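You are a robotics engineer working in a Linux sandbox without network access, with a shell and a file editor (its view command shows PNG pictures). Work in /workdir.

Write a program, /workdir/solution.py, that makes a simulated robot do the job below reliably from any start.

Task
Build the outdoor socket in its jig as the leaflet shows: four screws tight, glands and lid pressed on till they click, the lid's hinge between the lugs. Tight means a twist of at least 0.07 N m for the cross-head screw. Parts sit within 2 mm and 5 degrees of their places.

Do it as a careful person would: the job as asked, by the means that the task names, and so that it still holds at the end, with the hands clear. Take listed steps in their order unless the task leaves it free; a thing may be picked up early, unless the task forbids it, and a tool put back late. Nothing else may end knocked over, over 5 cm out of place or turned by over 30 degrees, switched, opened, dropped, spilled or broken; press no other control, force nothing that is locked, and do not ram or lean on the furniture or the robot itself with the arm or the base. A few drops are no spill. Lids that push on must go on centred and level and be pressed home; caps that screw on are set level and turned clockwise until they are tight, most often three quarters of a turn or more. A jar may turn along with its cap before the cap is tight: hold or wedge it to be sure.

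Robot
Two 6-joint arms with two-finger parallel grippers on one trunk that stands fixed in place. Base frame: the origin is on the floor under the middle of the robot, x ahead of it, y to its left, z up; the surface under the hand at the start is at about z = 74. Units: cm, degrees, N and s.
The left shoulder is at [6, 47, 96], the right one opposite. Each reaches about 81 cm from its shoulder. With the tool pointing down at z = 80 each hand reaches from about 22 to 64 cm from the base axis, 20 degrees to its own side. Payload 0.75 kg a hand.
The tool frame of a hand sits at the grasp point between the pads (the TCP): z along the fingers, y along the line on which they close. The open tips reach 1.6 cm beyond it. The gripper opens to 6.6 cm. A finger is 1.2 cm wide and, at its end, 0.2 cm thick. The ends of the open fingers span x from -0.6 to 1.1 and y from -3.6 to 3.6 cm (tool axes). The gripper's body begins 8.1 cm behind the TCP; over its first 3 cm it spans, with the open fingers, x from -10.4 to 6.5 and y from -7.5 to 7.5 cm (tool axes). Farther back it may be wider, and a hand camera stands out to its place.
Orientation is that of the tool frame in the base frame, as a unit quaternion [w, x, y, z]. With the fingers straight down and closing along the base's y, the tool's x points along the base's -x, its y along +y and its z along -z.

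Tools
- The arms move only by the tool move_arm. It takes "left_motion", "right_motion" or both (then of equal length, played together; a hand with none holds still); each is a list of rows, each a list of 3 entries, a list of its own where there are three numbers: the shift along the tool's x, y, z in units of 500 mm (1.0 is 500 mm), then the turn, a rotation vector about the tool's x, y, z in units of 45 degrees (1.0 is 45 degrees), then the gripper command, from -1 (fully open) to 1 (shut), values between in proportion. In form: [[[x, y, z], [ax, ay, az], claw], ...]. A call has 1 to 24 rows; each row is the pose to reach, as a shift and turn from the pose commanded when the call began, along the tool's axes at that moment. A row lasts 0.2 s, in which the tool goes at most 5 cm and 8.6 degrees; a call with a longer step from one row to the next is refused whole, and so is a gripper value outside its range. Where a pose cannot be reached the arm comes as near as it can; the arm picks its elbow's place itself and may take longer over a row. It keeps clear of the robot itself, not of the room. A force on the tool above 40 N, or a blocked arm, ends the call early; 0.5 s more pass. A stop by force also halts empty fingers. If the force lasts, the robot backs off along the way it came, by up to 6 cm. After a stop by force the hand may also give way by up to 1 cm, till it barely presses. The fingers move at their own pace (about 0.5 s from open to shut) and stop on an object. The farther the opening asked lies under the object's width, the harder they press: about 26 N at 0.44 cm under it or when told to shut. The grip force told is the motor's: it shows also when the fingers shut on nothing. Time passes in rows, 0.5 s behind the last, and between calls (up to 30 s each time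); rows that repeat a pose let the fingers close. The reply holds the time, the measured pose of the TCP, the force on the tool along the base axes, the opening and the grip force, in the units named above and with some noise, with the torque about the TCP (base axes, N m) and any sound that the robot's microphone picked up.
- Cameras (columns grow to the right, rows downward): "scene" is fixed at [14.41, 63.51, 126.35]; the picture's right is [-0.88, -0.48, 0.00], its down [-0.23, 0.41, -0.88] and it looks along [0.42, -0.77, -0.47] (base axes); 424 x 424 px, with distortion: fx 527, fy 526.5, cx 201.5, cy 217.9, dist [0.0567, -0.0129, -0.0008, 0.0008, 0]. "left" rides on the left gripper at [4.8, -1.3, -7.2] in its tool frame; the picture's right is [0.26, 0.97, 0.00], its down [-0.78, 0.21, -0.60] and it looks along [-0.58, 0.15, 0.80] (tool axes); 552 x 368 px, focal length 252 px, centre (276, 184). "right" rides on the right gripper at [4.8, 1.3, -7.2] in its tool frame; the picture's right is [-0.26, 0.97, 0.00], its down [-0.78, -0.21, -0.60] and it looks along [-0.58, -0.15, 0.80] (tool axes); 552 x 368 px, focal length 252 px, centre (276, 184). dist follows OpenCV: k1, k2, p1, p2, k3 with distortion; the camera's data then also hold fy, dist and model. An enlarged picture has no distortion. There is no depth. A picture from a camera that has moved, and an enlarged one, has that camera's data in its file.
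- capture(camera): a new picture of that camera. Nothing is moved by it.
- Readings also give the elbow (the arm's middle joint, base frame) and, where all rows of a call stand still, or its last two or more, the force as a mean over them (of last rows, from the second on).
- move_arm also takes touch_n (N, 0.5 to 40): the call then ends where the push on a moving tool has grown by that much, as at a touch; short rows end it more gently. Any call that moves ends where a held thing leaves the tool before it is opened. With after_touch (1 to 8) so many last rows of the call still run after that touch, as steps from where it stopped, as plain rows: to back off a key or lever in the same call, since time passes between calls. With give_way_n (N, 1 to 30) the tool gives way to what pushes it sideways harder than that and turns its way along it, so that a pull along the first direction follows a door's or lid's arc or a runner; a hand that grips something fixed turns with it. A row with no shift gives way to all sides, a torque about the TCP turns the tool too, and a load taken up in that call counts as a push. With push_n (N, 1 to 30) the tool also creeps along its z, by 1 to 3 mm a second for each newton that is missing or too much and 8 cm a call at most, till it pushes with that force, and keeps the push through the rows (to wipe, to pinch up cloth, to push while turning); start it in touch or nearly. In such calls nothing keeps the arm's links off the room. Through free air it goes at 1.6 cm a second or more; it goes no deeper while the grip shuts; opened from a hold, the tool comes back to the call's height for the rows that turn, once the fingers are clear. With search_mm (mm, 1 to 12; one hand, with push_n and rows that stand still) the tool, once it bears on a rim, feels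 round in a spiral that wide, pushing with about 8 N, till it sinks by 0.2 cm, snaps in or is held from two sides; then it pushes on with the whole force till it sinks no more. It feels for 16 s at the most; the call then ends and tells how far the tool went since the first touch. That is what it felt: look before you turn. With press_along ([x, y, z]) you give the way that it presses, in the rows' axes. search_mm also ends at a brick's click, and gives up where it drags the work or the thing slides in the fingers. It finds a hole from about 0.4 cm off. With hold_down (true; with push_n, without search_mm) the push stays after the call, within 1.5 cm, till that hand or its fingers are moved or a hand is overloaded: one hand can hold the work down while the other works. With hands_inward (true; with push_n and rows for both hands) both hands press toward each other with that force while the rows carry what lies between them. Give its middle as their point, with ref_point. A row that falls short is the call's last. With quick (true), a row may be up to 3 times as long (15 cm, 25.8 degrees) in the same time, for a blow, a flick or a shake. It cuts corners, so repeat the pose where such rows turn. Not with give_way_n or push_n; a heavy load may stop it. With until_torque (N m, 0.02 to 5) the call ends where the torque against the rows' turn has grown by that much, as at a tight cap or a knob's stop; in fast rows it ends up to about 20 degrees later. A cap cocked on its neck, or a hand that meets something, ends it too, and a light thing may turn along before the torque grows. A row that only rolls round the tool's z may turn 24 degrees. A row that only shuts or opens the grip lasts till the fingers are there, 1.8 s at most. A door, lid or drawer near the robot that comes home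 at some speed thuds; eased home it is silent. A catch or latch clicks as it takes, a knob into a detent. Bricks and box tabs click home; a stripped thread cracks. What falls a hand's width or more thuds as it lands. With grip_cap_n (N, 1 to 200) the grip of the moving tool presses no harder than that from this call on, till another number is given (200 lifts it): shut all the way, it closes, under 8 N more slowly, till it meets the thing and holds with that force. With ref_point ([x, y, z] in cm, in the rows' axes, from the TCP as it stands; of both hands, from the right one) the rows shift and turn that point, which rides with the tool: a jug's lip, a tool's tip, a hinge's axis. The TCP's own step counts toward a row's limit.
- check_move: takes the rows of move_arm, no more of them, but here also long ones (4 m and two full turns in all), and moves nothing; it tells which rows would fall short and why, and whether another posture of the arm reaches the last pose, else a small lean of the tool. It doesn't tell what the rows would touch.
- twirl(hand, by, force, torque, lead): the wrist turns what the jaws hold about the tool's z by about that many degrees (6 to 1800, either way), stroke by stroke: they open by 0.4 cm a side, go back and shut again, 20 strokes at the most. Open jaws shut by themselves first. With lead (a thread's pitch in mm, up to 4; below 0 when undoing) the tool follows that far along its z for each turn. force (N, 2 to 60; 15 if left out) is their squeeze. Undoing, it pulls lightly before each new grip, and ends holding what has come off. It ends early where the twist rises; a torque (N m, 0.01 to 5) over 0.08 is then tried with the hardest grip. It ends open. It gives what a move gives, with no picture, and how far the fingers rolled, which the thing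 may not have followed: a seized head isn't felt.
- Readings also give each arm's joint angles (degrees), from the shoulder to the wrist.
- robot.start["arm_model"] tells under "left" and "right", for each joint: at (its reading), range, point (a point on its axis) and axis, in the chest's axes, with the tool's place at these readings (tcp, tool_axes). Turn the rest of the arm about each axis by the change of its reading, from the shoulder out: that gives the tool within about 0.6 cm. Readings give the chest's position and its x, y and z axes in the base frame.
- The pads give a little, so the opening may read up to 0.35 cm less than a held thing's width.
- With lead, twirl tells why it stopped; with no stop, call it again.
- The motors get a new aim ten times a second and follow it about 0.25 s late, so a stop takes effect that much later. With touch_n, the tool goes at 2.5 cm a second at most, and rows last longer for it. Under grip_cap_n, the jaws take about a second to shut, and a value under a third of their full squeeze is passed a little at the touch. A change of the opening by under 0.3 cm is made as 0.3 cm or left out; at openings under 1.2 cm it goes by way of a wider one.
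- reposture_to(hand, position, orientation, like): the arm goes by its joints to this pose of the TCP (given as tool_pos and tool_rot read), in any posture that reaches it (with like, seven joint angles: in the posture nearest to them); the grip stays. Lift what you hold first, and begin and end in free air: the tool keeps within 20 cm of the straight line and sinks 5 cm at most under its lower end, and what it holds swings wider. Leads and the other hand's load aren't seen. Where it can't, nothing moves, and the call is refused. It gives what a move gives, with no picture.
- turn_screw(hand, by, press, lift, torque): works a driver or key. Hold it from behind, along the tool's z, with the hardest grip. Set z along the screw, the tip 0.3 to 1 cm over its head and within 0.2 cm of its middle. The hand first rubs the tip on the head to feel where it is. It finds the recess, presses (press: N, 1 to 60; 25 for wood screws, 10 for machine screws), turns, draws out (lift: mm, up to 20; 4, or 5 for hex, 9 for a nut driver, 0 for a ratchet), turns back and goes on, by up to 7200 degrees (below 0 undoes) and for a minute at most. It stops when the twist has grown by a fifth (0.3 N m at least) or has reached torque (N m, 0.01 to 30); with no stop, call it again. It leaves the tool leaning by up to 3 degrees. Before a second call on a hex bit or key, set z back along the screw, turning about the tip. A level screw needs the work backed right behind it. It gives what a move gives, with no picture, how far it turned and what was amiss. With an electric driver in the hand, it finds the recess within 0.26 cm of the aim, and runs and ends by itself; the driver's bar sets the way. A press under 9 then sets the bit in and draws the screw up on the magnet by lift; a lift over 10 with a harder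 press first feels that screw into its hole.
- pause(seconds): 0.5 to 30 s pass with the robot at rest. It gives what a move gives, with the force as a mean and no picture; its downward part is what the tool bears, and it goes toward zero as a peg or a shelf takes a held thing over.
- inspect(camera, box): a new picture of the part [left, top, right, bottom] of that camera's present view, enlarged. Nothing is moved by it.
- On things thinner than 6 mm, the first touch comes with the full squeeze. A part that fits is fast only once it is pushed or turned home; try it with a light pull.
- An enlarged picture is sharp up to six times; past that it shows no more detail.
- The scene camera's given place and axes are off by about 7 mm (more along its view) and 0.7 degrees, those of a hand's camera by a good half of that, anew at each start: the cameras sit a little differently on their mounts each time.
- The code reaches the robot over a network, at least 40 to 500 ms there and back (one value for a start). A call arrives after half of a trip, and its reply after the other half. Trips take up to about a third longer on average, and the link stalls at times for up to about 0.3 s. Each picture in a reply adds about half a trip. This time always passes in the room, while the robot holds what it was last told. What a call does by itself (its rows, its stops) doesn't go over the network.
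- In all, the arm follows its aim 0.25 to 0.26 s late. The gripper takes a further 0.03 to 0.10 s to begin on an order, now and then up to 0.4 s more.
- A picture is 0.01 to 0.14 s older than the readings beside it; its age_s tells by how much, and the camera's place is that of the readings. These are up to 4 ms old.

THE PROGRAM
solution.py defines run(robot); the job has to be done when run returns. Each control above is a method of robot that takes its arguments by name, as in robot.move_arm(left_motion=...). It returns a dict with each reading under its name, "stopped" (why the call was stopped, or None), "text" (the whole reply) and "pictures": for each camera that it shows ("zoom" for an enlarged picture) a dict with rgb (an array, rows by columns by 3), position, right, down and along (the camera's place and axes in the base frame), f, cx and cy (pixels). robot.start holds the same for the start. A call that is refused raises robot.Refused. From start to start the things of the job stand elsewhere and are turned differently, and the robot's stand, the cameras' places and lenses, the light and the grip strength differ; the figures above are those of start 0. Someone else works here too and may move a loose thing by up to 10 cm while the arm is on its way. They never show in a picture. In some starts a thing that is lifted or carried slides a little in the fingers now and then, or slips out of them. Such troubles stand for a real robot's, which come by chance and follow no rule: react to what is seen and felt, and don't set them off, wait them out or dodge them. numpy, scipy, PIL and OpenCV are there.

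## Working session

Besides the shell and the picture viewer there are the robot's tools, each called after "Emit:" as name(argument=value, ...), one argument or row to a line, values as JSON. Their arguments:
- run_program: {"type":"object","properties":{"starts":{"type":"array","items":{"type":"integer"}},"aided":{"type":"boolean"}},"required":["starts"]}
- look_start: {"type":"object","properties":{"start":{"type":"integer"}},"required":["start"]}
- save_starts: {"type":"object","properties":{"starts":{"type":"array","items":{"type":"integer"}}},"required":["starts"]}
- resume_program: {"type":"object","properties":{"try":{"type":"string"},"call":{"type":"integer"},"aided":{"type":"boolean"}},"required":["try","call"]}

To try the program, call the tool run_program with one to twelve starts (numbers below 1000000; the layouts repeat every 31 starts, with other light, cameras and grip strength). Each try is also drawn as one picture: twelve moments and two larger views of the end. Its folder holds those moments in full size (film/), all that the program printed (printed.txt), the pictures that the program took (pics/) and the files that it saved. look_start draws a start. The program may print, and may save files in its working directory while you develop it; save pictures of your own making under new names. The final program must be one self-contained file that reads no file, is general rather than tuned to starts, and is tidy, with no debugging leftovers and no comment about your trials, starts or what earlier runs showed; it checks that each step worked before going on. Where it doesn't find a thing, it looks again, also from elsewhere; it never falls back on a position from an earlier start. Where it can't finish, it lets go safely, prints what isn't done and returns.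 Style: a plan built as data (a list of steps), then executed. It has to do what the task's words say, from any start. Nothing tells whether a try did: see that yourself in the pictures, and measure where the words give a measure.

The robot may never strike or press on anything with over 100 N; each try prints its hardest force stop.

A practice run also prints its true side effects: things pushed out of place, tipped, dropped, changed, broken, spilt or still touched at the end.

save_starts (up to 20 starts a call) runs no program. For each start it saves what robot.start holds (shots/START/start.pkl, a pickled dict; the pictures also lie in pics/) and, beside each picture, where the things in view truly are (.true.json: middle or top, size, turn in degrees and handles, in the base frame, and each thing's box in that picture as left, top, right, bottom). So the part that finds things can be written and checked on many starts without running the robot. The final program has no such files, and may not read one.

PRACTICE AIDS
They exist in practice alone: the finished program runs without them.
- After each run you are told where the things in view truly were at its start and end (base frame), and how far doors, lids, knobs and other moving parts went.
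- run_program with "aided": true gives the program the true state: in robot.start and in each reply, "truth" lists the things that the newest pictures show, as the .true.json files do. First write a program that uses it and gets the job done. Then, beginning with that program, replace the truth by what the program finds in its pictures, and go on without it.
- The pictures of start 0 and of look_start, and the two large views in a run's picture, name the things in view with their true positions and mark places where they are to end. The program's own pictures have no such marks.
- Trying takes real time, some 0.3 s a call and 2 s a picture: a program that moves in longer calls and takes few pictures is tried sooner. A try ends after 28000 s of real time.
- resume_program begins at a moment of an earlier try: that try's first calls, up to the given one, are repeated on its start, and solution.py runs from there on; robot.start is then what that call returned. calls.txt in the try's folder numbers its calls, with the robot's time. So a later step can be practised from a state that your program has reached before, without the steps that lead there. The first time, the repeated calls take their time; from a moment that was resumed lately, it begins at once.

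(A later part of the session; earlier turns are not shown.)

Emit:
run_program(
  starts=[392,393,394,395,396,397,398,399,400,401,402,403],
)

```text
start 392: the program ran to its end; ended at 1754 s after 1032 calls; force stops 0; side effects: none; picture: runs/093_start392/film.png
truly, at the start (base frame, cm): large socket box middle [45.0, 11.1, 76.5], turned -150.0 degrees; terminal strip middle [51.6, -14.2, 74.7], turned 73.0 degrees; large gasket middle [43.1, 26.4, 75.4], turned -70.0 degrees; large socket insert middle [55.5, 6.8, 76.2], turned 149.0 degrees; large cable gland middle [37.7, -15.7, 75.5], turned 89.0 degrees; large cable gland middle [37.5, -22.9, 75.5], turned 89.0 degrees; cross-head screw middle [33.6, -13.7, 75.2], turned 89.0 degrees; cross-head screw middle [33.5, -17.3, 75.2], turned 89.0 degrees; cross-head screw middle [33.4, -20.9, 75.2], turned 89.0 degrees; cross-head screw middle [33.3, -24.5, 75.2], turned 89.0 degrees; large socket lid middle [55.0, 16.7, 74.6], turned 153.0 degrees; screw stand middle [35.6, -19.3, 74.6], turned -91.0 degrees; electric cross screwdriver middle [60.8, -23.6, 89.9], turned -90.0 degrees; way bar (green end pushed in: it drives in; red: o middle [60.3, -23.6, 84.8], slid to 0.5 (shut -0.5, open 0.5); gasket rest middle [43.1, 26.4, 74.6], turned -70.0 degrees; cross screwdriver middle [60.9, -31.9, 84.1], turned -90.0 degrees
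truly, at the end (base frame, cm): large socket box middle [50.4, -5.0, 77.9], turned 90.0 degrees; terminal strip middle [50.4, -5.0, 76.4], turned 1.0 degrees; large gasket middle [50.4, -5.0, 80.5], turned -90.0 degrees; large socket insert middle [50.5, -5.0, 79.9], turned -90.0 degrees; large cable gland middle [50.4, -1.8, 77.3], turned 180.0 degrees; large cable gland middle [50.4, -8.3, 77.3], turned 180.0 degrees; cross-head screw middle [52.7, -2.8, 80.4], turned -47.0 degrees; cross-head screw middle [52.7, -7.3, 80.4], turned -144.0 degrees; cross-head screw middle [48.1, -2.7, 80.4], turned 131.0 degrees; cross-head screw middle [48.1, -7.3, 80.4], turned 38.0 degrees; large socket lid middle [50.4, -5.0, 81.6], turned -90.0 degrees; screw stand middle [35.8, -18.7, 74.6], turned -90.0 degrees; gasket rest middle [43.0, 26.5, 74.6], turned -70.0 degrees; spring clip middle [45.4, 43.4, 77.7], turned -90.0 degrees; electric cross screwdriver middle [60.8, -23.7, 89.9], turned -89.0 degrees; spring clip middle [45.4, 47.8, 77.7], turned -90.0 degrees
truly, parts that move: way bar (green end pushed in: it drives in; red: o slides from -5 (shut) to 5 (open) mm: 5 at the start, 5 to 5 on the way, 5 at the end; electric cross screwdriver shaft turns from 0 (shut) to 360 (open) degrees: -0 at the start, -9436.5 to 2.2 on the way, -9435 at the end
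Trying to press in the left gland: the right arm fell short of a pose
Trying to stand screw 4 in its hole: the screw 4 slipped out of the fingers
The socket is built.

start 393: the program ran to its end; ended at 1533 s after 958 calls; force stops 0; side effects: none; picture: runs/093_start393/film.png
truly, at the start (base frame, cm): large socket box middle [31.8, -1.4, 76.5], turned 115.0 degrees; terminal strip middle [32.6, 13.7, 74.7], turned 153.0 degrees; large gasket middle [46.1, 27.3, 75.4], turned -121.0 degrees; large socket insert middle [48.7, 7.6, 76.2], turned -157.0 degrees; large cable gland middle [35.5, -18.9, 75.5], turned 114.0 degrees; large cable gland middle [38.4, -25.5, 75.5], turned 114.0 degrees; cross-head screw middle [32.4, -22.3, 75.2], turned 114.0 degrees; cross-head screw middle [33.8, -25.6, 75.2], turned 114.0 degrees; cross-head screw middle [35.3, -28.9, 75.2], turned 114.0 degrees; large socket lid middle [49.8, 16.6, 74.6], turned 2.0 degrees; electric cross screwdriver middle [58.4, -20.4, 89.9], turned -87.0 degrees; way bar (green end pushed in: it drives in; red: o middle [57.9, -20.4, 84.8], slid to 0.5 (shut -0.5, open 0.5); cross screwdriver middle [58.9, -28.7, 84.1], turned -87.0 degrees; screw stand middle [35.2, -23.1, 74.6], turned -66.0 degrees; tool block middle [58.7, -24.6, 77.5], turned -87.0 degrees; gasket rest middle [46.1, 27.3, 74.6], turned -121.0 degrees
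truly, at the end (base frame, cm): large socket box middle [50.4, -5.1, 77.9], turned 90.0 degrees; terminal strip middle [50.4, -5.1, 76.4], turned 0.0 degrees; large gasket middle [50.4, -5.0, 80.5], turned 90.0 degrees; large socket insert middle [50.6, -5.0, 79.9], turned -90.0 degrees; large cable gland middle [50.4, -1.8, 77.3], turned 0.0 degrees; large cable gland middle [50.4, -8.3, 77.3], turned 0.0 degrees; cross-head screw middle [52.7, -2.8, 80.4], turned -58.0 degrees; cross-head screw middle [52.7, -7.3, 80.4], turned 86.0 degrees; cross-head screw middle [48.1, -2.8, 80.4], turned 145.0 degrees; cross-head screw middle [48.1, -7.3, 80.4], turned 100.0 degrees; large socket lid middle [50.4, -5.0, 81.6], turned -89.0 degrees; screw stand middle [35.4, -22.9, 74.6], turned -65.0 degrees; spring clip middle [45.4, 43.4, 77.7], turned -90.0 degrees; electric cross screwdriver middle [58.6, -20.2, 89.9], turned -75.0 degrees; gasket rest middle [46.1, 27.2, 74.6], turned -121.0 degrees; cross screwdriver middle [59.0, -28.6, 84.1], turned -87.0 degrees
truly, parts that move: way bar (green end pushed in: it drives in; red: o slides from -5 (shut) to 5 (open) mm: 5 at the start, 5 to 5 on the way, 5 at the end; electric cross screwdriver shaft turns from 0 (shut) to 360 (open) degrees: -0 at the start, -10011.9 to -0 on the way, -10011.9 at the end
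Trying to lay the terminal strip into its pocket: the terminal strip slipped out of the fingers
Trying to lay the gasket on the box: the gasket slipped out of the fingers
The socket is built.

start 394: the program ran to its end; ended at 1466 s after 907 calls; force stops 0; side effects: none; picture: runs/093_start394/film.png
truly, at the start (base frame, cm): large socket box middle [34.4, 4.1, 76.5], turned 102.0 degrees; terminal strip middle [56.1, 9.0, 74.7], turned -132.0 degrees; large gasket middle [53.9, 27.9, 75.4], turned -68.0 degrees; large socket insert middle [30.8, 19.7, 76.2], turned -6.0 degrees; large cable gland middle [48.4, -23.5, 75.5], turned 96.0 degrees; large cable gland middle [49.1, -30.7, 75.5], turned 96.0 degrees; cross-head screw middle [44.0, -22.2, 75.2], turned 96.0 degrees; cross-head screw middle [44.4, -25.7, 75.2], turned 96.0 degrees; large socket lid middle [47.2, 10.1, 74.6], turned 146.0 degrees; electric cross screwdriver middle [60.4, -20.2, 89.9], turned -99.0 degrees; way bar (green end pushed in: it drives in; red: o middle [59.9, -20.1, 84.8], slid to 0.5 (shut -0.5, open 0.5); screw stand middle [46.8, -27.4, 74.6], turned -84.0 degrees; cross screwdriver middle [59.1, -28.5, 84.1], turned -99.0 degrees; tool block middle [59.8, -24.4, 77.5], turned -99.0 degrees
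truly, at the end (base frame, cm): large socket box middle [50.5, -5.0, 77.9], turned 90.0 degrees; terminal strip middle [50.5, -5.1, 76.4], turned -179.0 degrees; large gasket middle [50.5, -5.0, 80.5], turned 180.0 degrees; large socket insert middle [50.6, -5.0, 79.9], turned -90.0 degrees; large cable gland middle [50.5, -1.8, 77.3], turned -180.0 degrees; large cable gland middle [50.5, -8.3, 77.3], turned 0.0 degrees; cross-head screw middle [52.7, -2.8, 80.4], turned -153.0 degrees; cross-head screw middle [52.7, -7.3, 80.4], turned 94.0 degrees; cross-head screw middle [48.2, -2.8, 80.4], turned 19.0 degrees; cross-head screw middle [48.2, -7.3, 80.4], turned -142.0 degrees; large socket lid middle [50.4, -5.0, 81.6], turned -91.0 degrees; spring clip middle [45.4, 43.4, 77.7], turned -90.0 degrees; screw stand middle [46.7, -27.4, 74.6], turned -86.0 degrees; cross screwdriver middle [59.1, -28.5, 84.1], turned -99.0 degrees; spring clip middle [45.4, 47.8, 77.7], turned -90.0 degrees; electric cross screwdriver middle [60.2, -20.4, 89.9], turned -96.0 degrees
truly, parts that move: way bar (green end pushed in: it drives in; red: o slides from -5 (shut) to 5 (open) mm: 5 at the start, 5 to 5 on the way, 5 at the end; electric cross screwdriver shaft turns from 0 (shut) to 360 (open) degrees: -0 at the start, -9437.2 to -0 on the way, -9436.4 at the end
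Trying to press in the left gland: the left gland slipped out of the fingers
Trying to lay the gasket on the box: the gasket slipped out of the fingers
The socket is built.

start 395: the program ran to its end; ended at 1328 s after 854 calls; force stops 0; side effects: none; picture: runs/093_start395/film.png
truly, at the start (base frame, cm): large socket box middle [38.0, -3.4, 76.5], turned 160.0 degrees; terminal strip middle [58.0, 21.1, 74.7], turned 126.0 degrees; large gasket middle [47.7, 23.6, 75.4], turned -129.0 degrees; large socket insert middle [63.2, 0.2, 76.2], turned -86.0 degrees; large cable gland middle [45.8, -23.0, 75.5], turned 73.0 degrees; large cable gland middle [43.6, -29.9, 75.5], turned 73.0 degrees; cross-head screw middle [42.3, -20.0, 75.2], turned 73.0 degrees; cross-head screw middle [41.3, -23.5, 75.2], turned 73.0 degrees; large socket lid middle [63.5, 11.0, 74.6], turned 27.0 degrees; electric cross screwdriver middle [58.7, -20.0, 89.9], turned -78.0 degrees; way bar (green end pushed in: it drives in; red: o middle [58.3, -20.1, 84.8], slid to 0.5 (shut -0.5, open 0.5); screw stand middle [42.8, -25.9, 74.6], turned -107.0 degrees; cross screwdriver middle [60.5, -28.1, 84.1], turned -78.0 degrees; gasket rest middle [47.7, 23.6, 74.6], turned -129.0 degrees; tool block middle [59.7, -24.1, 77.5], turned -78.0 degrees
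truly, at the end (base frame, cm): large socket box middle [50.4, -4.9, 77.9], turned 90.0 degrees; terminal strip middle [50.4, -4.9, 76.4], turned 180.0 degrees; large gasket middle [50.4, -5.0, 80.5], turned 90.0 degrees; large socket insert middle [50.6, -4.9, 79.9], turned -90.0 degrees; large cable gland middle [50.5, -1.7, 77.3], turned 0.0 degrees; large cable gland middle [50.4, -8.2, 77.3], turned 179.0 degrees; cross-head screw middle [52.7, -2.7, 80.4], turned -174.0 degrees; cross-head screw middle [52.7, -7.2, 80.4], turned -148.0 degrees; cross-head screw middle [48.2, -2.7, 80.4], turned 114.0 degrees; cross-head screw middle [48.2, -7.2, 80.4], turned 131.0 degrees; large socket lid middle [50.4, -4.9, 81.6], turned -90.0 degrees; screw stand middle [42.8, -25.6, 74.6], turned -108.0 degrees; electric cross screwdriver middle [58.7, -19.8, 89.9], turned -84.0 degrees; spring clip middle [45.4, 43.4, 77.7], turned -90.0 degrees; cross screwdriver middle [60.4, -28.2, 84.1], turned -78.0 degrees; gasket rest middle [47.5, 23.4, 74.6], turned -129.0 degrees
truly, parts that move: way bar (green end pushed in: it drives in; red: o slides from -5 (shut) to 5 (open) mm: 5 at the start, 5 to 5 on the way, 5 at the end; electric cross screwdriver shaft turns from 0 (shut) to 360 (open) degrees: -0 at the start, -9468.4 to 0.7 on the way, -9468.4 at the end
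Trying to lay the gasket on the box: the gasket slipped out of the fingers
The socket is built.

start 396: the program ran to its end; ended at 2351 s after 1363 calls; force stops 0; side effects: none; picture: runs/093_start396/film.png
truly, at the start (base frame, cm): large socket box middle [46.6, 11.9, 76.5], turned -10.0 degrees; terminal strip middle [35.6, 23.0, 74.7], turned 101.0 degrees; large gasket middle [50.1, 31.1, 75.4], turned -114.0 degrees; large socket insert middle [39.1, 1.5, 76.2], turned -15.0 degrees; large cable gland middle [46.9, -26.5, 75.5], turned 66.0 degrees; large cable gland middle [44.0, -33.1, 75.5], turned 66.0 degrees; cross-head screw middle [43.8, -23.1, 75.2], turned 66.0 degrees; cross-head screw middle [42.4, -26.4, 75.2], turned 66.0 degrees; cross-head screw middle [40.9, -29.7, 75.2], turned 66.0 degrees; cross-head screw middle [39.4, -33.0, 75.2], turned 66.0 degrees; large socket lid middle [56.2, 14.8, 74.6], turned -116.0 degrees; electric cross screwdriver middle [58.3, -21.3, 89.9], turned -91.0 degrees; gasket rest middle [50.1, 31.1, 74.6], turned -114.0 degrees; way bar (green end pushed in: it drives in; red: o middle [57.8, -21.3, 84.8], slid to 0.5 (shut -0.5, open 0.5); screw stand middle [43.6, -29.0, 74.6], turned -114.0 degrees; cross screwdriver middle [58.2, -29.7, 84.1], turned -91.0 degrees
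truly, at the end (base frame, cm): large socket box middle [50.4, -5.0, 77.9], turned -90.0 degrees; terminal strip middle [50.4, -5.0, 76.4], turned -1.0 degrees; large gasket middle [50.4, -5.0, 80.5], turned -180.0 degrees; large socket insert middle [50.5, -5.1, 79.9], turned -90.0 degrees; large cable gland middle [50.4, -1.8, 77.3], turned 0.0 degrees; large cable gland middle [50.4, -8.3, 77.3], turned 180.0 degrees; cross-head screw middle [52.7, -2.8, 80.4], turned 166.0 degrees; cross-head screw middle [52.7, -7.3, 80.4], turned -154.0 degrees; cross-head screw middle [48.2, -2.8, 80.4], turned 131.0 degrees; cross-head screw middle [48.2, -7.3, 80.4], turned 46.0 degrees; large socket lid middle [50.4, -5.1, 81.6], turned -89.0 degrees; screw stand middle [43.6, -28.8, 74.6], turned -114.0 degrees; spring clip middle [45.4, 43.4, 77.7], turned -90.0 degrees; electric cross screwdriver middle [58.8, -21.5, 89.9], turned -86.0 degrees; cross screwdriver middle [58.2, -29.8, 84.1], turned -92.0 degrees; spring clip middle [45.4, 47.8, 77.7], turned -90.0 degrees
truly, parts that move: way bar (green end pushed in: it drives in; red: o slides from -5 (shut) to 5 (open) mm: 5 at the start, 4.6 to 5 on the way, 5 at the end; electric cross screwdriver shaft turns from 0 (shut) to 360 (open) degrees: -0 at the start, -9844.6 to 1.4 on the way, -9844.6 at the end
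Trying to press in the right gland: the right gland slipped out of the fingers
Trying to press in the right gland: the right gland did not click
Trying to press in the right gland: the right gland did not click
Trying to press the lid on: the lid slipped out of the fingers
The socket is built.

start 397: the program ran to its end; ended at 1564 s after 988 calls; force stops 0; side effects: none; picture: runs/093_start397/film.png
truly, at the start (base frame, cm): large socket box middle [51.8, 8.9, 76.5], turned -174.0 degrees; terminal strip middle [60.3, 31.5, 74.7], turned 93.0 degrees; large gasket middle [44.5, 21.1, 75.4], turned -106.0 degrees; large socket insert middle [41.5, -3.8, 76.2], turned -93.0 degrees; large cable gland middle [49.1, -19.0, 75.5], turned 74.0 degrees; large cable gland middle [47.0, -26.0, 75.5], turned 74.0 degrees; cross-head screw middle [45.5, -16.1, 75.2], turned 74.0 degrees; cross-head screw middle [44.5, -19.6, 75.2], turned 74.0 degrees; cross-head screw middle [43.5, -23.0, 75.2], turned 74.0 degrees; cross-head screw middle [42.5, -26.5, 75.2], turned 74.0 degrees; large socket lid middle [63.4, 8.3, 74.6], turned 158.0 degrees; screw stand middle [46.1, -22.0, 74.6], turned -106.0 degrees; electric cross screwdriver middle [62.5, -26.0, 89.9], turned -91.0 degrees; way bar (green end pushed in: it drives in; red: o middle [62.0, -26.0, 84.8], slid to 0.5 (shut -0.5, open 0.5); cross screwdriver middle [62.5, -34.3, 84.1], turned -91.0 degrees; electric cross screwdriver shaft middle [62.6, -26.0, 79.5], turned to -0.0 degrees (shut 0.0, open 360.0)
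truly, at the end (base frame, cm): large socket box middle [55.4, -5.1, 77.9], turned -90.0 degrees; terminal strip middle [55.4, -5.1, 76.4], turned 180.0 degrees; large gasket middle [55.5, -5.0, 80.5], turned 90.0 degrees; large socket insert middle [55.5, -5.1, 79.9], turned -90.0 degrees; large cable gland middle [55.4, -1.8, 77.3], turned 0.0 degrees; large cable gland middle [55.4, -8.3, 77.3], turned 179.0 degrees; cross-head screw middle [57.7, -2.8, 80.4], turned -68.0 degrees; cross-head screw middle [57.7, -7.3, 80.4], turned -135.0 degrees; cross-head screw middle [53.1, -2.8, 80.4], turned 161.0 degrees; cross-head screw middle [53.1, -7.3, 80.4], turned -173.0 degrees; large socket lid middle [55.4, -5.1, 81.6], turned -89.0 degrees; gasket rest middle [44.5, 21.2, 74.6], turned -106.0 degrees; screw stand middle [46.2, -21.9, 74.6], turned -105.0 degrees; electric cross screwdriver middle [62.7, -26.2, 89.9], turned -91.0 degrees; spring clip middle [50.4, 43.4, 77.7], turned -90.0 degrees; cross screwdriver middle [62.4, -34.3, 84.1], turned -91.0 degrees
truly, parts that move: way bar (green end pushed in: it drives in; red: o slides from -5 (shut) to 5 (open) mm: 5 at the start, 5 to 5 on the way, 5 at the end; electric cross screwdriver shaft turns from 0 (shut) to 360 (open) degrees: -0 at the start, -9924.4 to 0.6 on the way, -9924.4 at the end
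The socket is built.

start 398: the program ran to its end; ended at 1933 s after 1048 calls; force stops 0; side effects: none; picture: runs/093_start398/film.png
truly, at the start (base frame, cm): large socket box middle [38.6, 6.7, 76.5], turned -140.0 degrees; terminal strip middle [49.4, 5.5, 74.7], turned 113.0 degrees; large gasket middle [37.8, 28.8, 75.4], turned -76.0 degrees; large socket insert middle [41.8, -9.6, 76.2], turned 94.0 degrees; large cable gland middle [40.0, -22.8, 75.5], turned 121.0 degrees; large cable gland middle [43.8, -28.9, 75.5], turned 121.0 degrees; cross-head screw middle [39.2, -29.6, 75.2], turned 121.0 degrees; cross-head screw middle [41.1, -32.7, 75.2], turned 121.0 degrees; large socket lid middle [54.7, 20.7, 74.6], turned -95.0 degrees; electric cross screwdriver middle [59.9, -24.1, 89.9], turned -84.0 degrees; way bar (green end pushed in: it drives in; red: o middle [59.4, -24.1, 84.8], slid to 0.5 (shut -0.5, open 0.5); cross screwdriver middle [60.9, -32.4, 84.1], turned -84.0 degrees; screw stand middle [40.2, -27.0, 74.6], turned -59.0 degrees; gasket rest middle [37.8, 28.8, 74.6], turned -76.0 degrees; electric cross screwdriver shaft middle [60.0, -24.1, 79.5], turned to -0.0 degrees (shut 0.0, open 360.0); tool block middle [60.5, -28.3, 77.5], turned -84.0 degrees
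truly, at the end (base frame, cm): large socket box middle [50.4, -5.0, 77.9], turned -90.0 degrees; terminal strip middle [50.5, -5.0, 76.4], turned 0.0 degrees; large gasket middle [50.4, -5.0, 80.5], turned -180.0 degrees; large socket insert middle [50.5, -5.0, 79.9], turned -90.0 degrees; large cable gland middle [50.4, -1.7, 77.3], turned 0.0 degrees; large cable gland middle [50.4, -8.2, 77.3], turned 0.0 degrees; cross-head screw middle [52.7, -2.7, 80.4], turned -164.0 degrees; cross-head screw middle [52.7, -7.2, 80.4], turned 111.0 degrees; cross-head screw middle [48.1, -2.7, 80.4], turned 76.0 degrees; cross-head screw middle [48.1, -7.2, 80.4], turned 108.0 degrees; large socket lid middle [50.4, -5.0, 81.6], turned -90.0 degrees; gasket rest middle [37.8, 28.9, 74.6], turned -76.0 degrees; screw stand middle [40.2, -26.9, 74.6], turned -59.0 degrees; spring clip middle [45.4, 43.4, 77.7], turned -90.0 degrees; electric cross screwdriver middle [59.9, -24.0, 89.9], turned -72.0 degrees; spring clip middle [45.4, 47.8, 77.7], turned -90.0 degrees
truly, parts that move: way bar (green end pushed in: it drives in; red: o slides from -5 (shut) to 5 (open) mm: 5 at the start, 5 to 5 on the way, 5 at the end; electric cross screwdriver shaft turns from 0 (shut) to 360 (open) degrees: -0 at the start, -9668.6 to -0 on the way, -9668.6 at the end
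Trying to lay the terminal strip into its pocket: the terminal strip slipped out of the fingers
Trying to lay the gasket on the box: the gasket slipped out of the fingers
Trying to lay the gasket on the box: the gasket cannot be lined up
The socket is built.

start 399: the program ran to its end; ended at 1842 s after 1055 calls; force stops 0; side effects: none; picture: runs/093_start399/film.png
truly, at the start (base frame, cm): large socket box middle [33.8, 13.8, 76.5], turned 65.0 degrees; terminal strip middle [62.8, -10.8, 74.7], turned 36.0 degrees; large gasket middle [59.6, 31.1, 75.4], turned -99.0 degrees; large socket insert middle [39.4, -3.4, 76.2], turned -38.0 degrees; large cable gland middle [44.3, -20.1, 75.5], turned 86.0 degrees; large cable gland middle [43.8, -27.3, 75.5], turned 86.0 degrees; cross-head screw middle [40.3, -18.0, 75.2], turned 86.0 degrees; cross-head screw middle [40.0, -21.6, 75.2], turned 86.0 degrees; cross-head screw middle [39.7, -25.2, 75.2], turned 86.0 degrees; large socket lid middle [46.9, 17.9, 74.6], turned 146.0 degrees; electric cross screwdriver middle [58.8, -20.9, 89.9], turned -74.0 degrees; screw stand middle [42.0, -23.6, 74.6], turned -94.0 degrees; way bar (green end pushed in: it drives in; red: o middle [58.4, -21.0, 84.8], slid to 0.5 (shut -0.5, open 0.5); cross screwdriver middle [61.2, -28.9, 84.1], turned -74.0 degrees; electric cross screwdriver shaft middle [58.9, -20.9, 79.5], turned to -0.0 degrees (shut 0.0, open 360.0); spring clip middle [45.4, 43.4, 77.7], turned -90.0 degrees
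truly, at the end (base frame, cm): large socket box middle [50.3, -5.0, 77.9], turned 90.0 degrees; large gasket middle [50.4, -5.0, 80.5], turned -180.0 degrees; large socket insert middle [50.5, -5.0, 79.9], turned -90.0 degrees; large cable gland middle [50.3, -1.8, 77.3], turned 0.0 degrees; large cable gland middle [50.4, -8.3, 77.3], turned 0.0 degrees; cross-head screw middle [52.6, -2.7, 80.4], turned -167.0 degrees; cross-head screw middle [52.6, -7.3, 80.4], turned -136.0 degrees; cross-head screw middle [48.1, -2.8, 80.4], turned 143.0 degrees; cross-head screw middle [48.1, -7.3, 80.4], turned 162.0 degrees; large socket lid middle [50.4, -5.0, 81.6], turned -89.0 degrees; screw stand middle [41.8, -23.5, 74.6], turned -95.0 degrees; electric cross screwdriver middle [58.5, -20.8, 89.9], turned -83.0 degrees; spring clip middle [45.4, 43.4, 77.7], turned -90.0 degrees; spring clip middle [45.4, 47.8, 77.7], turned -90.0 degrees; way bar (green end pushed in: it drives in; red: o middle [58.1, -20.9, 84.8], slid to 0.5 (shut -0.5, open 0.5); cross screwdriver middle [61.0, -28.9, 84.1], turned -73.0 degrees
truly, parts that move: way bar (green end pushed in: it drives in; red: o slides from -5 (shut) to 5 (open) mm: 5 at the start, 5 to 5 on the way, 5 at the end; electric cross screwdriver shaft turns from 0 (shut) to 360 (open) degrees: -0 at the start, -9518.1 to 4.3 on the way, -9518.1 at the end
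The socket is built.

start 400: the program ran to its end; ended at 1388 s after 884 calls; force stops 0; side effects: none; picture: runs/093_start400/film.png
truly, at the start (base frame, cm): large socket box middle [37.1, 14.7, 76.5], turned 170.0 degrees; terminal strip middle [49.7, 19.9, 74.7], turned -126.0 degrees; large gasket middle [51.6, 31.0, 75.4], turned -114.0 degrees; large socket insert middle [62.2, 7.6, 76.2], turned 164.0 degrees; large cable gland middle [54.9, -20.3, 75.5], turned 93.0 degrees; large cable gland middle [55.3, -27.5, 75.5], turned 93.0 degrees; large socket lid middle [66.5, 21.0, 74.6], turned -119.0 degrees; gasket rest middle [51.6, 31.0, 74.6], turned -114.0 degrees; screw stand middle [53.1, -24.2, 74.6], turned -87.0 degrees; electric cross screwdriver middle [65.9, -22.8, 89.9], turned -93.0 degrees; way bar (green end pushed in: it drives in; red: o middle [65.5, -22.8, 84.8], slid to 0.5 (shut -0.5, open 0.5); spring clip middle [50.4, 43.4, 77.7], turned -90.0 degrees; cross screwdriver middle [65.6, -31.2, 84.1], turned -93.0 degrees; electric cross screwdriver shaft middle [66.0, -22.8, 79.5], turned to -0.0 degrees (shut 0.0, open 360.0); spring clip middle [50.4, 47.8, 77.7], turned -90.0 degrees; tool block middle [65.8, -27.1, 77.5], turned -93.0 degrees
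truly, at the end (base frame, cm): large socket box middle [55.4, -5.0, 77.9], turned 90.0 degrees; terminal strip middle [55.4, -5.0, 76.4], turned 180.0 degrees; large gasket middle [55.4, -5.1, 80.5], turned 90.0 degrees; large socket insert middle [55.5, -5.1, 79.9], turned -90.0 degrees; large cable gland middle [55.4, -1.7, 77.3], turned 0.0 degrees; large cable gland middle [55.4, -8.3, 77.3], turned 0.0 degrees; cross-head screw middle [57.7, -2.7, 80.4], turned -128.0 degrees; cross-head screw middle [57.7, -7.3, 80.4], turned -79.0 degrees; cross-head screw middle [53.1, -2.7, 80.4], turned -126.0 degrees; cross-head screw middle [53.1, -7.3, 80.4], turned -46.0 degrees; large socket lid middle [55.4, -5.1, 81.6], turned -89.0 degrees; spring clip middle [50.4, 43.4, 77.7], turned -90.0 degrees; gasket rest middle [51.5, 30.9, 74.6], turned -114.0 degrees; spring clip middle [50.4, 47.8, 77.7], turned -90.0 degrees; screw stand middle [53.2, -24.0, 74.6], turned -87.0 degrees; electric cross screwdriver middle [66.0, -22.6, 89.9], turned -92.0 degrees
truly, parts that move: way bar (green end pushed in: it drives in; red: o slides from -5 (shut) to 5 (open) mm: 5 at the start, 5 to 5 on the way, 5 at the end; electric cross screwdriver shaft turns from 0 (shut) to 360 (open) degrees: -0 at the start, -9492.8 to 0.2 on the way, -9491 at the end
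The socket is built.

start 401: the program ran to its end; ended at 2013 s after 1065 calls; force stops 0; side effects: none; picture: runs/093_start401/film.png
truly, at the start (base frame, cm): large socket box middle [42.3, 18.9, 76.5], turned 1.0 degrees; terminal strip middle [60.9, -3.9, 74.7], turned -3.0 degrees; large gasket middle [54.2, 32.1, 75.4], turned -59.0 degrees; large socket insert middle [35.6, 4.5, 76.2], turned -38.0 degrees; large cable gland middle [41.2, -20.1, 75.5], turned 115.0 degrees; large cable gland middle [44.2, -26.7, 75.5], turned 115.0 degrees; cross-head screw middle [36.6, -20.2, 75.2], turned 115.0 degrees; cross-head screw middle [38.1, -23.5, 75.2], turned 115.0 degrees; cross-head screw middle [39.7, -26.8, 75.2], turned 115.0 degrees; cross-head screw middle [41.2, -30.0, 75.2], turned 115.0 degrees; large socket lid middle [62.0, 17.1, 74.6], turned -56.0 degrees; screw stand middle [40.9, -24.3, 74.6], turned -65.0 degrees; electric cross screwdriver middle [59.7, -25.7, 89.9], turned -70.0 degrees; way bar (green end pushed in: it drives in; red: o middle [59.2, -25.9, 84.8], slid to 0.5 (shut -0.5, open 0.5); electric cross screwdriver shaft middle [59.7, -25.7, 79.5], turned to -0.0 degrees (shut 0.0, open 360.0); cross screwdriver middle [62.6, -33.5, 84.1], turned -70.0 degrees
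truly, at the end (base frame, cm): large socket box middle [50.4, -5.0, 77.9], turned -90.0 degrees; terminal strip middle [50.4, -5.1, 76.4], turned 180.0 degrees; large gasket middle [50.4, -5.1, 80.5], turned 0.0 degrees; large socket insert middle [50.5, -5.1, 79.9], turned -90.0 degrees; large cable gland middle [50.4, -1.8, 77.3], turned 180.0 degrees; large cable gland middle [50.4, -8.3, 77.3], turned 0.0 degrees; cross-head screw middle [52.7, -2.8, 80.4], turned 172.0 degrees; cross-head screw middle [52.7, -7.3, 80.4], turned -125.0 degrees; cross-head screw middle [48.2, -2.8, 80.4], turned 158.0 degrees; cross-head screw middle [48.1, -7.3, 80.4], turned 180.0 degrees; large socket lid middle [50.4, -5.1, 81.6], turned -90.0 degrees; screw stand middle [40.8, -24.3, 74.6], turned -66.0 degrees; spring clip middle [45.4, 43.4, 77.7], turned -90.0 degrees; electric cross screwdriver middle [59.8, -25.9, 89.9], turned -84.0 degrees; spring clip middle [45.4, 47.8, 77.7], turned -90.0 degrees; way bar (green end pushed in: it drives in; red: o middle [59.3, -25.9, 84.9], slid to 0.5 (shut -0.5, open 0.5)
truly, parts that move: way bar (green end pushed in: it drives in; red: o slides from -5 (shut) to 5 (open) mm: 5 at the start, 5 to 5 on the way, 5 at the end; electric cross screwdriver shaft turns from 0 (shut) to 360 (open) degrees: -0 at the start, -10108.5 to -0 on the way, -10107.1 at the end
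The socket is built.

start 402: the program ran to its end; ended at 1474 s after 924 calls; force stops 0; side effects: none; picture: runs/093_start402/film.png
truly, at the start (base frame, cm): large socket box middle [30.3, -2.8, 76.5], turned -103.0 degrees; terminal strip middle [61.5, 0.8, 74.7], turned 167.0 degrees; large gasket middle [41.3, 5.2, 75.4], turned -93.0 degrees; large socket insert middle [36.4, -12.7, 76.2], turned -8.0 degrees; large cable gland middle [42.4, -28.9, 75.5], turned 58.0 degrees; large cable gland middle [38.5, -35.0, 75.5], turned 58.0 degrees; cross-head screw middle [39.8, -25.1, 75.2], turned 58.0 degrees; cross-head screw middle [37.9, -28.2, 75.2], turned 58.0 degrees; cross-head screw middle [35.9, -31.2, 75.2], turned 58.0 degrees; cross-head screw middle [34.0, -34.3, 75.2], turned 58.0 degrees; large socket lid middle [54.4, 10.0, 74.6], turned -97.0 degrees; gasket rest middle [41.3, 5.2, 74.6], turned -93.0 degrees; electric cross screwdriver middle [60.6, -30.7, 89.9], turned -88.0 degrees; screw stand middle [38.7, -31.0, 74.6], turned -122.0 degrees; spring clip middle [45.4, 33.4, 77.7], turned -90.0 degrees; way bar (green end pushed in: it drives in; red: o middle [60.1, -30.7, 84.8], slid to 0.5 (shut -0.5, open 0.5)
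truly, at the end (base frame, cm): large socket box middle [50.4, -15.0, 77.9], turned -90.0 degrees; terminal strip middle [50.4, -15.1, 76.4], turned -180.0 degrees; large gasket middle [50.4, -15.0, 80.5], turned -90.0 degrees; large socket insert middle [50.5, -15.0, 79.9], turned -90.0 degrees; large cable gland middle [50.4, -11.7, 77.3], turned -180.0 degrees; large cable gland middle [50.4, -18.3, 77.3], turned -180.0 degrees; cross-head screw middle [52.7, -12.7, 80.4], turned 133.0 degrees; cross-head screw middle [52.7, -17.3, 80.4], turned 179.0 degrees; cross-head screw middle [48.1, -12.7, 80.4], turned 25.0 degrees; cross-head screw middle [48.1, -17.3, 80.4], turned 118.0 degrees; large socket lid middle [50.4, -15.0, 81.6], turned -90.0 degrees; spring clip middle [45.4, 33.4, 77.7], turned -90.0 degrees; screw stand middle [38.9, -30.8, 74.6], turned -123.0 degrees; spring clip middle [45.4, 37.8, 77.7], turned -90.0 degrees; pillar thumb nut middle [45.4, 42.2, 76.7], turned 90.0 degrees; electric cross screwdriver middle [60.9, -30.8, 89.9], turned -100.0 degrees
truly, parts that move: way bar (green end pushed in: it drives in; red: o slides from -5 (shut) to 5 (open) mm: 5 at the start, 5 to 5 on the way, 5 at the end; electric cross screwdriver shaft turns from 0 (shut) to 360 (open) degrees: -0 at the start, -9521.3 to -0 on the way, -9519.5 at the end
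The socket is built.

start 403: the program ran to its end; ended at 1785 s after 988 calls; force stops 0; side effects: none; picture: runs/093_start403/film.png
truly, at the start (base frame, cm): large socket box middle [32.4, -10.4, 76.5], turned 174.0 degrees; terminal strip middle [47.1, 7.4, 74.7], turned 89.0 degrees; large gasket middle [38.7, 15.2, 75.4], turned -66.0 degrees; large socket insert middle [61.3, -7.1, 76.2], turned -1.0 degrees; large cable gland middle [45.4, -25.1, 75.5], turned 67.0 degrees; large cable gland middle [42.5, -31.7, 75.5], turned 67.0 degrees; cross-head screw middle [42.2, -21.8, 75.2], turned 67.0 degrees; cross-head screw middle [40.8, -25.1, 75.2], turned 67.0 degrees; cross-head screw middle [39.4, -28.4, 75.2], turned 67.0 degrees; cross-head screw middle [37.9, -31.7, 75.2], turned 67.0 degrees; large socket lid middle [54.3, 13.6, 74.6], turned -57.0 degrees; gasket rest middle [38.7, 15.2, 74.6], turned -66.0 degrees; electric cross screwdriver middle [60.5, -20.0, 89.9], turned -97.0 degrees; cross screwdriver middle [59.6, -28.3, 84.1], turned -97.0 degrees; way bar (green end pushed in: it drives in; red: o middle [60.0, -19.9, 84.8], slid to 0.5 (shut -0.5, open 0.5); screw stand middle [42.1, -27.7, 74.6], turned -113.0 degrees
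truly, at the end (base frame, cm): large socket box middle [50.4, -5.0, 77.9], turned -91.0 degrees; terminal strip middle [50.4, -5.0, 76.4], turned -1.0 degrees; large gasket middle [50.4, -5.0, 80.5], turned -1.0 degrees; large socket insert middle [50.5, -5.0, 79.9], turned -91.0 degrees; large cable gland middle [50.4, -1.7, 77.3], turned 179.0 degrees; large cable gland middle [50.3, -8.3, 77.3], turned 179.0 degrees; cross-head screw middle [52.7, -2.7, 80.4], turned -176.0 degrees; cross-head screw middle [52.6, -7.3, 80.4], turned 175.0 degrees; cross-head screw middle [48.1, -2.7, 80.4], turned 132.0 degrees; cross-head screw middle [48.1, -7.2, 80.4], turned 134.0 degrees; large socket lid middle [50.4, -5.0, 81.6], turned -92.0 degrees; screw stand middle [41.8, -27.6, 74.6], turned -115.0 degrees; spring clip middle [45.4, 43.4, 77.7], turned -90.0 degrees; gasket rest middle [38.8, 15.1, 74.6], turned -66.0 degrees; cross screwdriver middle [59.5, -28.3, 84.1], turned -96.0 degrees; spring clip middle [45.4, 47.8, 77.7], turned -90.0 degrees
truly, parts that move: way bar (green end pushed in: it drives in; red: o slides from -5 (shut) to 5 (open) mm: 5 at the start, 5 to 5 on the way, 5 at the end; electric cross screwdriver shaft turns from 0 (shut) to 360 (open) degrees: -0 at the start, -9506.9 to -0 on the way, -9506.9 at the end
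Trying to lay the gasket on the box: the gasket slipped out of the fingers
Trying to press the lid on: the lid slipped out of the fingers
The socket is built.
```

```bash
cd /workdir && export OMP_NUM_THREADS=1 OPENBLAS_NUM_THREADS=1; cat dev/pp.py; ls runs/093_start399/pics | wc -l; ls runs/093_start399/pics | head -400 | tr '\n' ' '; echo; ls runs/093_start399/film runs/093_start396/film | tr '\n' ' '; ls runs/093_start396/pics | wc -l
```

```text
# usage: pp.py RUN ncol scale n n n ...  (picture file numbers)
import sys, cv2, glob, numpy as np
run, ncol, k = sys.argv[1], int(sys.argv[2]), float(sys.argv[3]); ims=[]
for n in sys.argv[4:]:
    f=glob.glob('/workdir/runs/%s/pics/%03d_*.png'%(run,int(n)))[0]; im=cv2.resize(cv2.imread(f),(int(552*k),int(368*k)),interpolation=cv2.INTER_AREA)
    cv2.putText(im,n,(2,12),0,.45,(0,255,255),1); ims.append(im)
while len(ims)%ncol: ims.append(ims[0]*0)
cv2.imwrite('/tmp/a.png',np.vstack([np.hstack(ims[i:i+ncol]) for i in range(0,len(ims),ncol)]))
590
000_left.json 000_left.png 000_right.json 000_right.png 000_scene.json 000_scene.png 006_zoom.json 006_zoom.png 010_zoom.json 010_zoom.png 013_zoom.json 013_zoom.png 017_zoom.json 017_zoom.png 018_zoom.json 018_zoom.png 021_zoom.json 021_zoom.png 028_zoom.json 028_zoom.png 034_zoom.json 034_zoom.png 035_zoom.json 035_zoom.png 036_zoom.json 036_zoom.png 038_zoom.json 038_zoom.png 039_zoom.json 039_zoom.png 040_zoom.json 040_zoom.png 042_zoom.json 042_zoom.png 043_zoom.json 043_zoom.png 047_zoom.json 047_zoom.png 048_zoom.json 048_zoom.png 052_zoom.json 052_zoom.png 053_zoom.json 053_zoom.png 054_zoom.json 054_zoom.png 055_scene.json 055_scene.png 063_zoom.json 063_zoom.png 065_zoom.json 065_zoom.png 067_zoom.json 067_zoom.png 070_zoom.json 070_zoom.png 081_zoom.json 081_zoom.png 084_zoom.json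 084_zoom.png 088_zoom.json 088_zoom.png 089_zoom.json 089_zoom.png 092_zoom.json 092_zoom.png 093_zoom.json 093_zoom.png 1002_zoom.json 1002_zoom.png 1003_zoom.json 1003_zoom.png 1004_zoom.json 1004_zoom.png 1005_zoom.json 1005_zoom.png 1008_zoom.json 1008_zoom.png 1009_zoom.json 1009_zoom.png 1033_scene.json 1033_scene.png 1038_zoom.json 1038_zoom.png 1040_zoom.json 1040_zoom.png 1046_zoom.json 1046_zoom.png 1050_zoom.json 1050_zoom.png 1061_zoom.json 1061_zoom.png 1062_scene.json 1062_scene.png 1069_zoom.json 1069_zoom.png 1071_zoom.json 1071_zoom.png 1076_zoom.json 1076_zoom.png 1081_zoom.json 1081_zoom.png 1082_zoom.json 1082_zoom.png 1085_zoom.json 1085_zoom.png 1086_zoom.json 1086_zoom.png 1087_zoom.json 1087_zoom.png 1088_zoom.json 1088_zoom.png 1090_zoom.json 1090_zoom.png 1091_zoom.json 1091_zoom.png 1113_zoom.json 1113_zoom.png 1114_zoom.json 1114_zoom.png 124_zoom.json 124_zoom.png 125_zoom.json 125_zoom.png 126_scene.json 126_scene.png 132_zoom.json 132_zoom.png 134_zoom.json 134_zoom.png 137_zoom.json 137_zoom.png 144_zoom.json 144_zoom.png 148_zoom.json 148_zoom.png 149_zoom.json 149_zoom.png 156_zoom.json 156_zoom.png 159_zoom.json 159_zoom.png 160_zoom.json 160_zoom.png 167_zoom.json 167_zoom.png 173_zoom.json 173_zoom.png 174_zoom.json 174_zoom.png 181_zoom.json 181_zoom.png 187_zoom.json 187_zoom.png 188_zoom.json 188_zoom.png 195_zoom.json 195_zoom.png 198_zoom.json 198_zoom.png 199_zoom.json 199_zoom.png 206_zoom.json 206_zoom.png 209_zoom.json 209_zoom.png 210_zoom.json 210_zoom.png 217_zoom.json 217_zoom.png 224_zoom.json 224_zoom.png 225_zoom.json 225_zoom.png 231_zoom.json 231_zoom.png 238_zoom.json 238_zoom.png 239_zoom.json 239_zoom.png 243_zoom.json 243_zoom.png 244_zoom.json 244_zoom.png 245_zoom.json 245_zoom.png 246_zoom.json 246_zoom.png 250_zoom.json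 250_zoom.png 251_zoom.json 251_zoom.png 276_scene.json 276_scene.png 281_zoom.json 281_zoom.png 283_zoom.json 283_zoom.png 285_zoom.json 285_zoom.png 287_zoom.json 287_zoom.png 295_zoom.json 295_zoom.png 304_zoom.json 304_zoom.png 317_zoom.json 317_zoom.png 318_scene.json 318_scene.png 325_zoom.json 325_zoom.png 327_zoom.json 327_zoom.png 329_zoom.json 329_zoom.png 331_zoom.json 331_zoom.png 338_zoom.json 338_zoom.png 343_zoom.json 343_zoom.png 344_zoom.json 344_zoom.png 348_zoom.json 348_zoom.png 349_zoom.json 349_zoom.png 350_zoom.json 350_zoom.png 351_zoom.json 351_zoom.png 355_zoom.json 355_zoom.png 356_zoom.json 356_zoom.png 360_zoom.json 360_zoom.png 361_zoom.json 361_zoom.png 367_zoom.json 367_zoom.png 369_zoom.json 369_zoom.png 371_zoom.json 371_zoom.png 377_zoom.json 377_zoom.png 380_zoom.json 380_zoom.png 381_zoom.json 381_zoom.png 382_zoom.json 382_zoom.png 391_zoom.json 391_zoom.png 392_zoom.json 392_zoom.png 393_zoom.json 393_zoom.png 398_zoom.json 398_zoom.png 399_zoom.json 399_zoom.png 400_zoom.json 400_zoom.png 401_zoom.json 401_zoom.png 407_zoom.json 407_zoom.png 408_zoom.json 408_zoom.png 431_scene.json 431_scene.png 437_zoom.json 437_zoom.png 438_zoom.json 438_zoom.png 440_zoom.json 440_zoom.png 442_zoom.json 442_zoom.png 449_zoom.json 449_zoom.png 454_zoom.json 454_zoom.png 455_zoom.json 455_zoom.png 462_zoom.json 462_zoom.png 463_zoom.json 463_zoom.png 468_zoom.json 468_zoom.png 469_zoom.json 469_zoom.png 484_scene.json 484_scene.png 490_zoom.json 490_zoom.png 491_zoom.json 491_zoom.png 493_zoom.json 493_zoom.png 498_zoom.json 498_zoom.png 501_zoom.json 501_zoom.png 514_zoom.json 514_zoom.png 515_scene.json 515_scene.png 522_zoom.json 522_zoom.png 524_zoom.json 524_zoom.png 529_zoom.json 529_zoom.png 533_zoom.json 533_zoom.png 536_zoom.json 536_zoom.png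 537_zoom.json 537_zoom.png 541_zoom.json 541_zoom.png 542_zoom.json 542_zoom.png 556_scene.json 556_scene.png 561_zoom.json 561_zoom.png 563_zoom.json 563_zoom.png 565_zoom.json 565_zoom.png 571_zoom.json 571_zoom.png 574_zoom.json 574_zoom.png 583_zoom.json 583_zoom.png 584_scene.json 584_scene.png 592_zoom.json 592_zoom.png 594_zoom.json 594_zoom.png 596_zoom.json 596_zoom.png 607_zoom.json 607_zoom.png 613_zoom.json 613_zoom.png 614_zoom.json 614_zoom.png 619_zoom.json 619_zoom.png 620_zoom.json 620_zoom.png 621_zoom.json 621_zoom.png 622_zoom.json 622_zoom.png 625_zoom.json 625_zoom.png 626_zoom.json 626_zoom.png 630_zoom.json 630_zoom.png 631_zoom.json 631_zoom.png 632_scene.json 632_scene.png 638_zoom.json 638_zoom.png 640_zoom.json 640_zoom.png 645_zoom.json 645_zoom.png 650_zoom.json 650_zoom.png 651_zoom.json 651_zoom.png 653_zoom.json 653_zoom.png 654_zoom.json 654_zoom.png 655_zoom.json 655_zoom.png 656_zoom.json 656_zoom.png 664_zoom.json 664_zoom.png 665_zoom.json 665_zoom.png 682_zoom.json 682_zoom.png 683_zoom.json 683_zoom.png 
runs/093_start396/film: 00_0s.png 01_96s.png 02_192s.png 03_419s.png 04_588s.png 05_851s.png 06_1112s.png 07_1434s.png 08_1590s.png 09_1913s.png 10_2127s.png 11_2351s.png  runs/093_start399/film: 00_0s.png 01_70s.png 02_149s.png 03_230s.png 04_427s.png 05_626s.png 06_812s.png 07_1067s.png 08_1352s.png 09_1508s.png 10_1692s.png 11_1842s.png 790
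```

View /workdir/runs/093_start396/film.png

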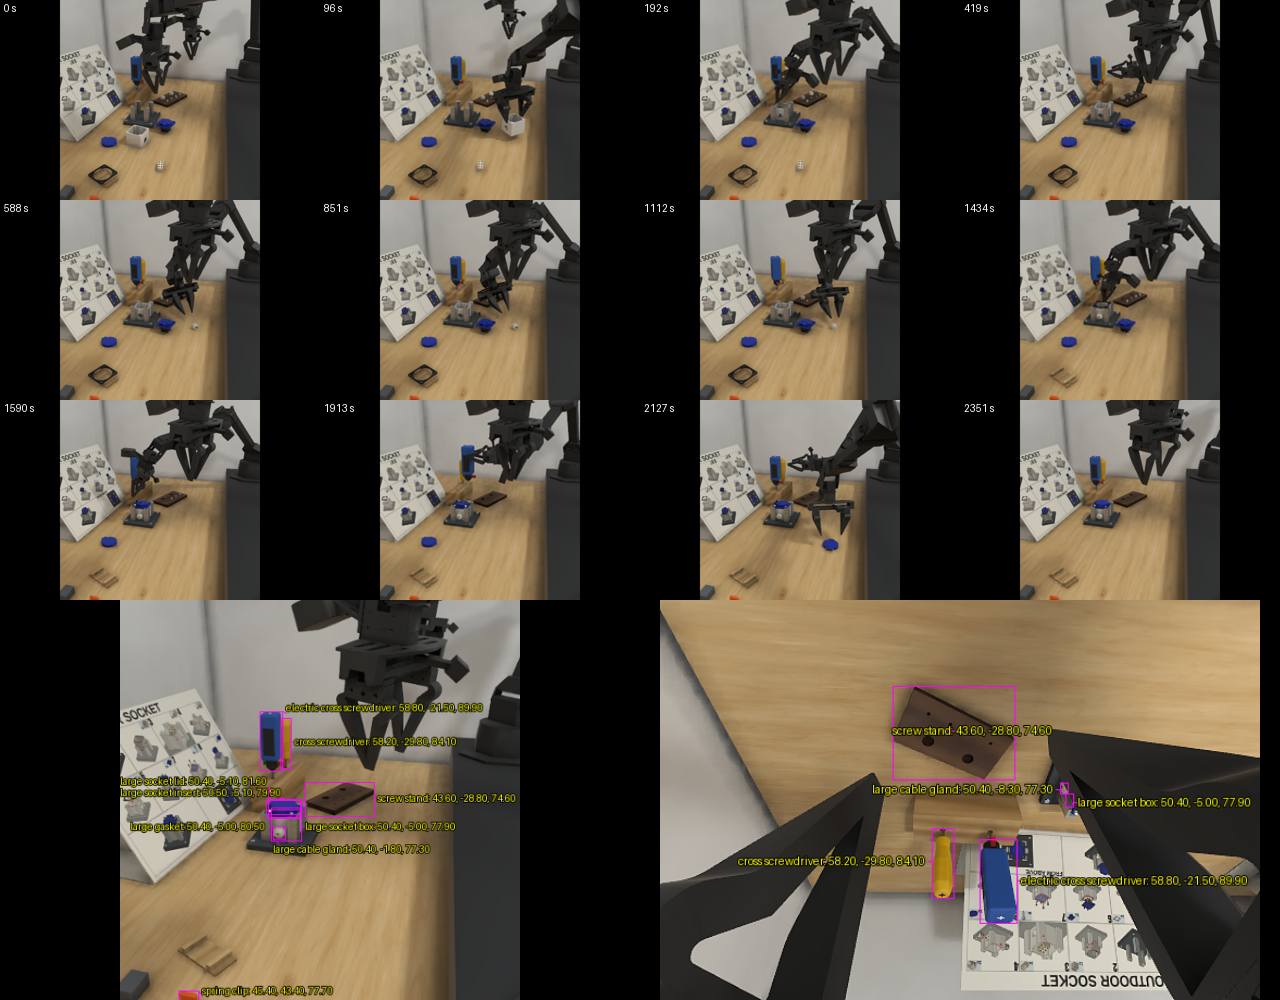

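```bash
cd /workdir && export OMP_NUM_THREADS=1 OPENBLAS_NUM_THREADS=1; python3 dev/pp.py 093_start399 4 0.6 367 369 371 377 380 391 398 400 401 407 408 454 462 468 541 625
```

```text
(no output)
```

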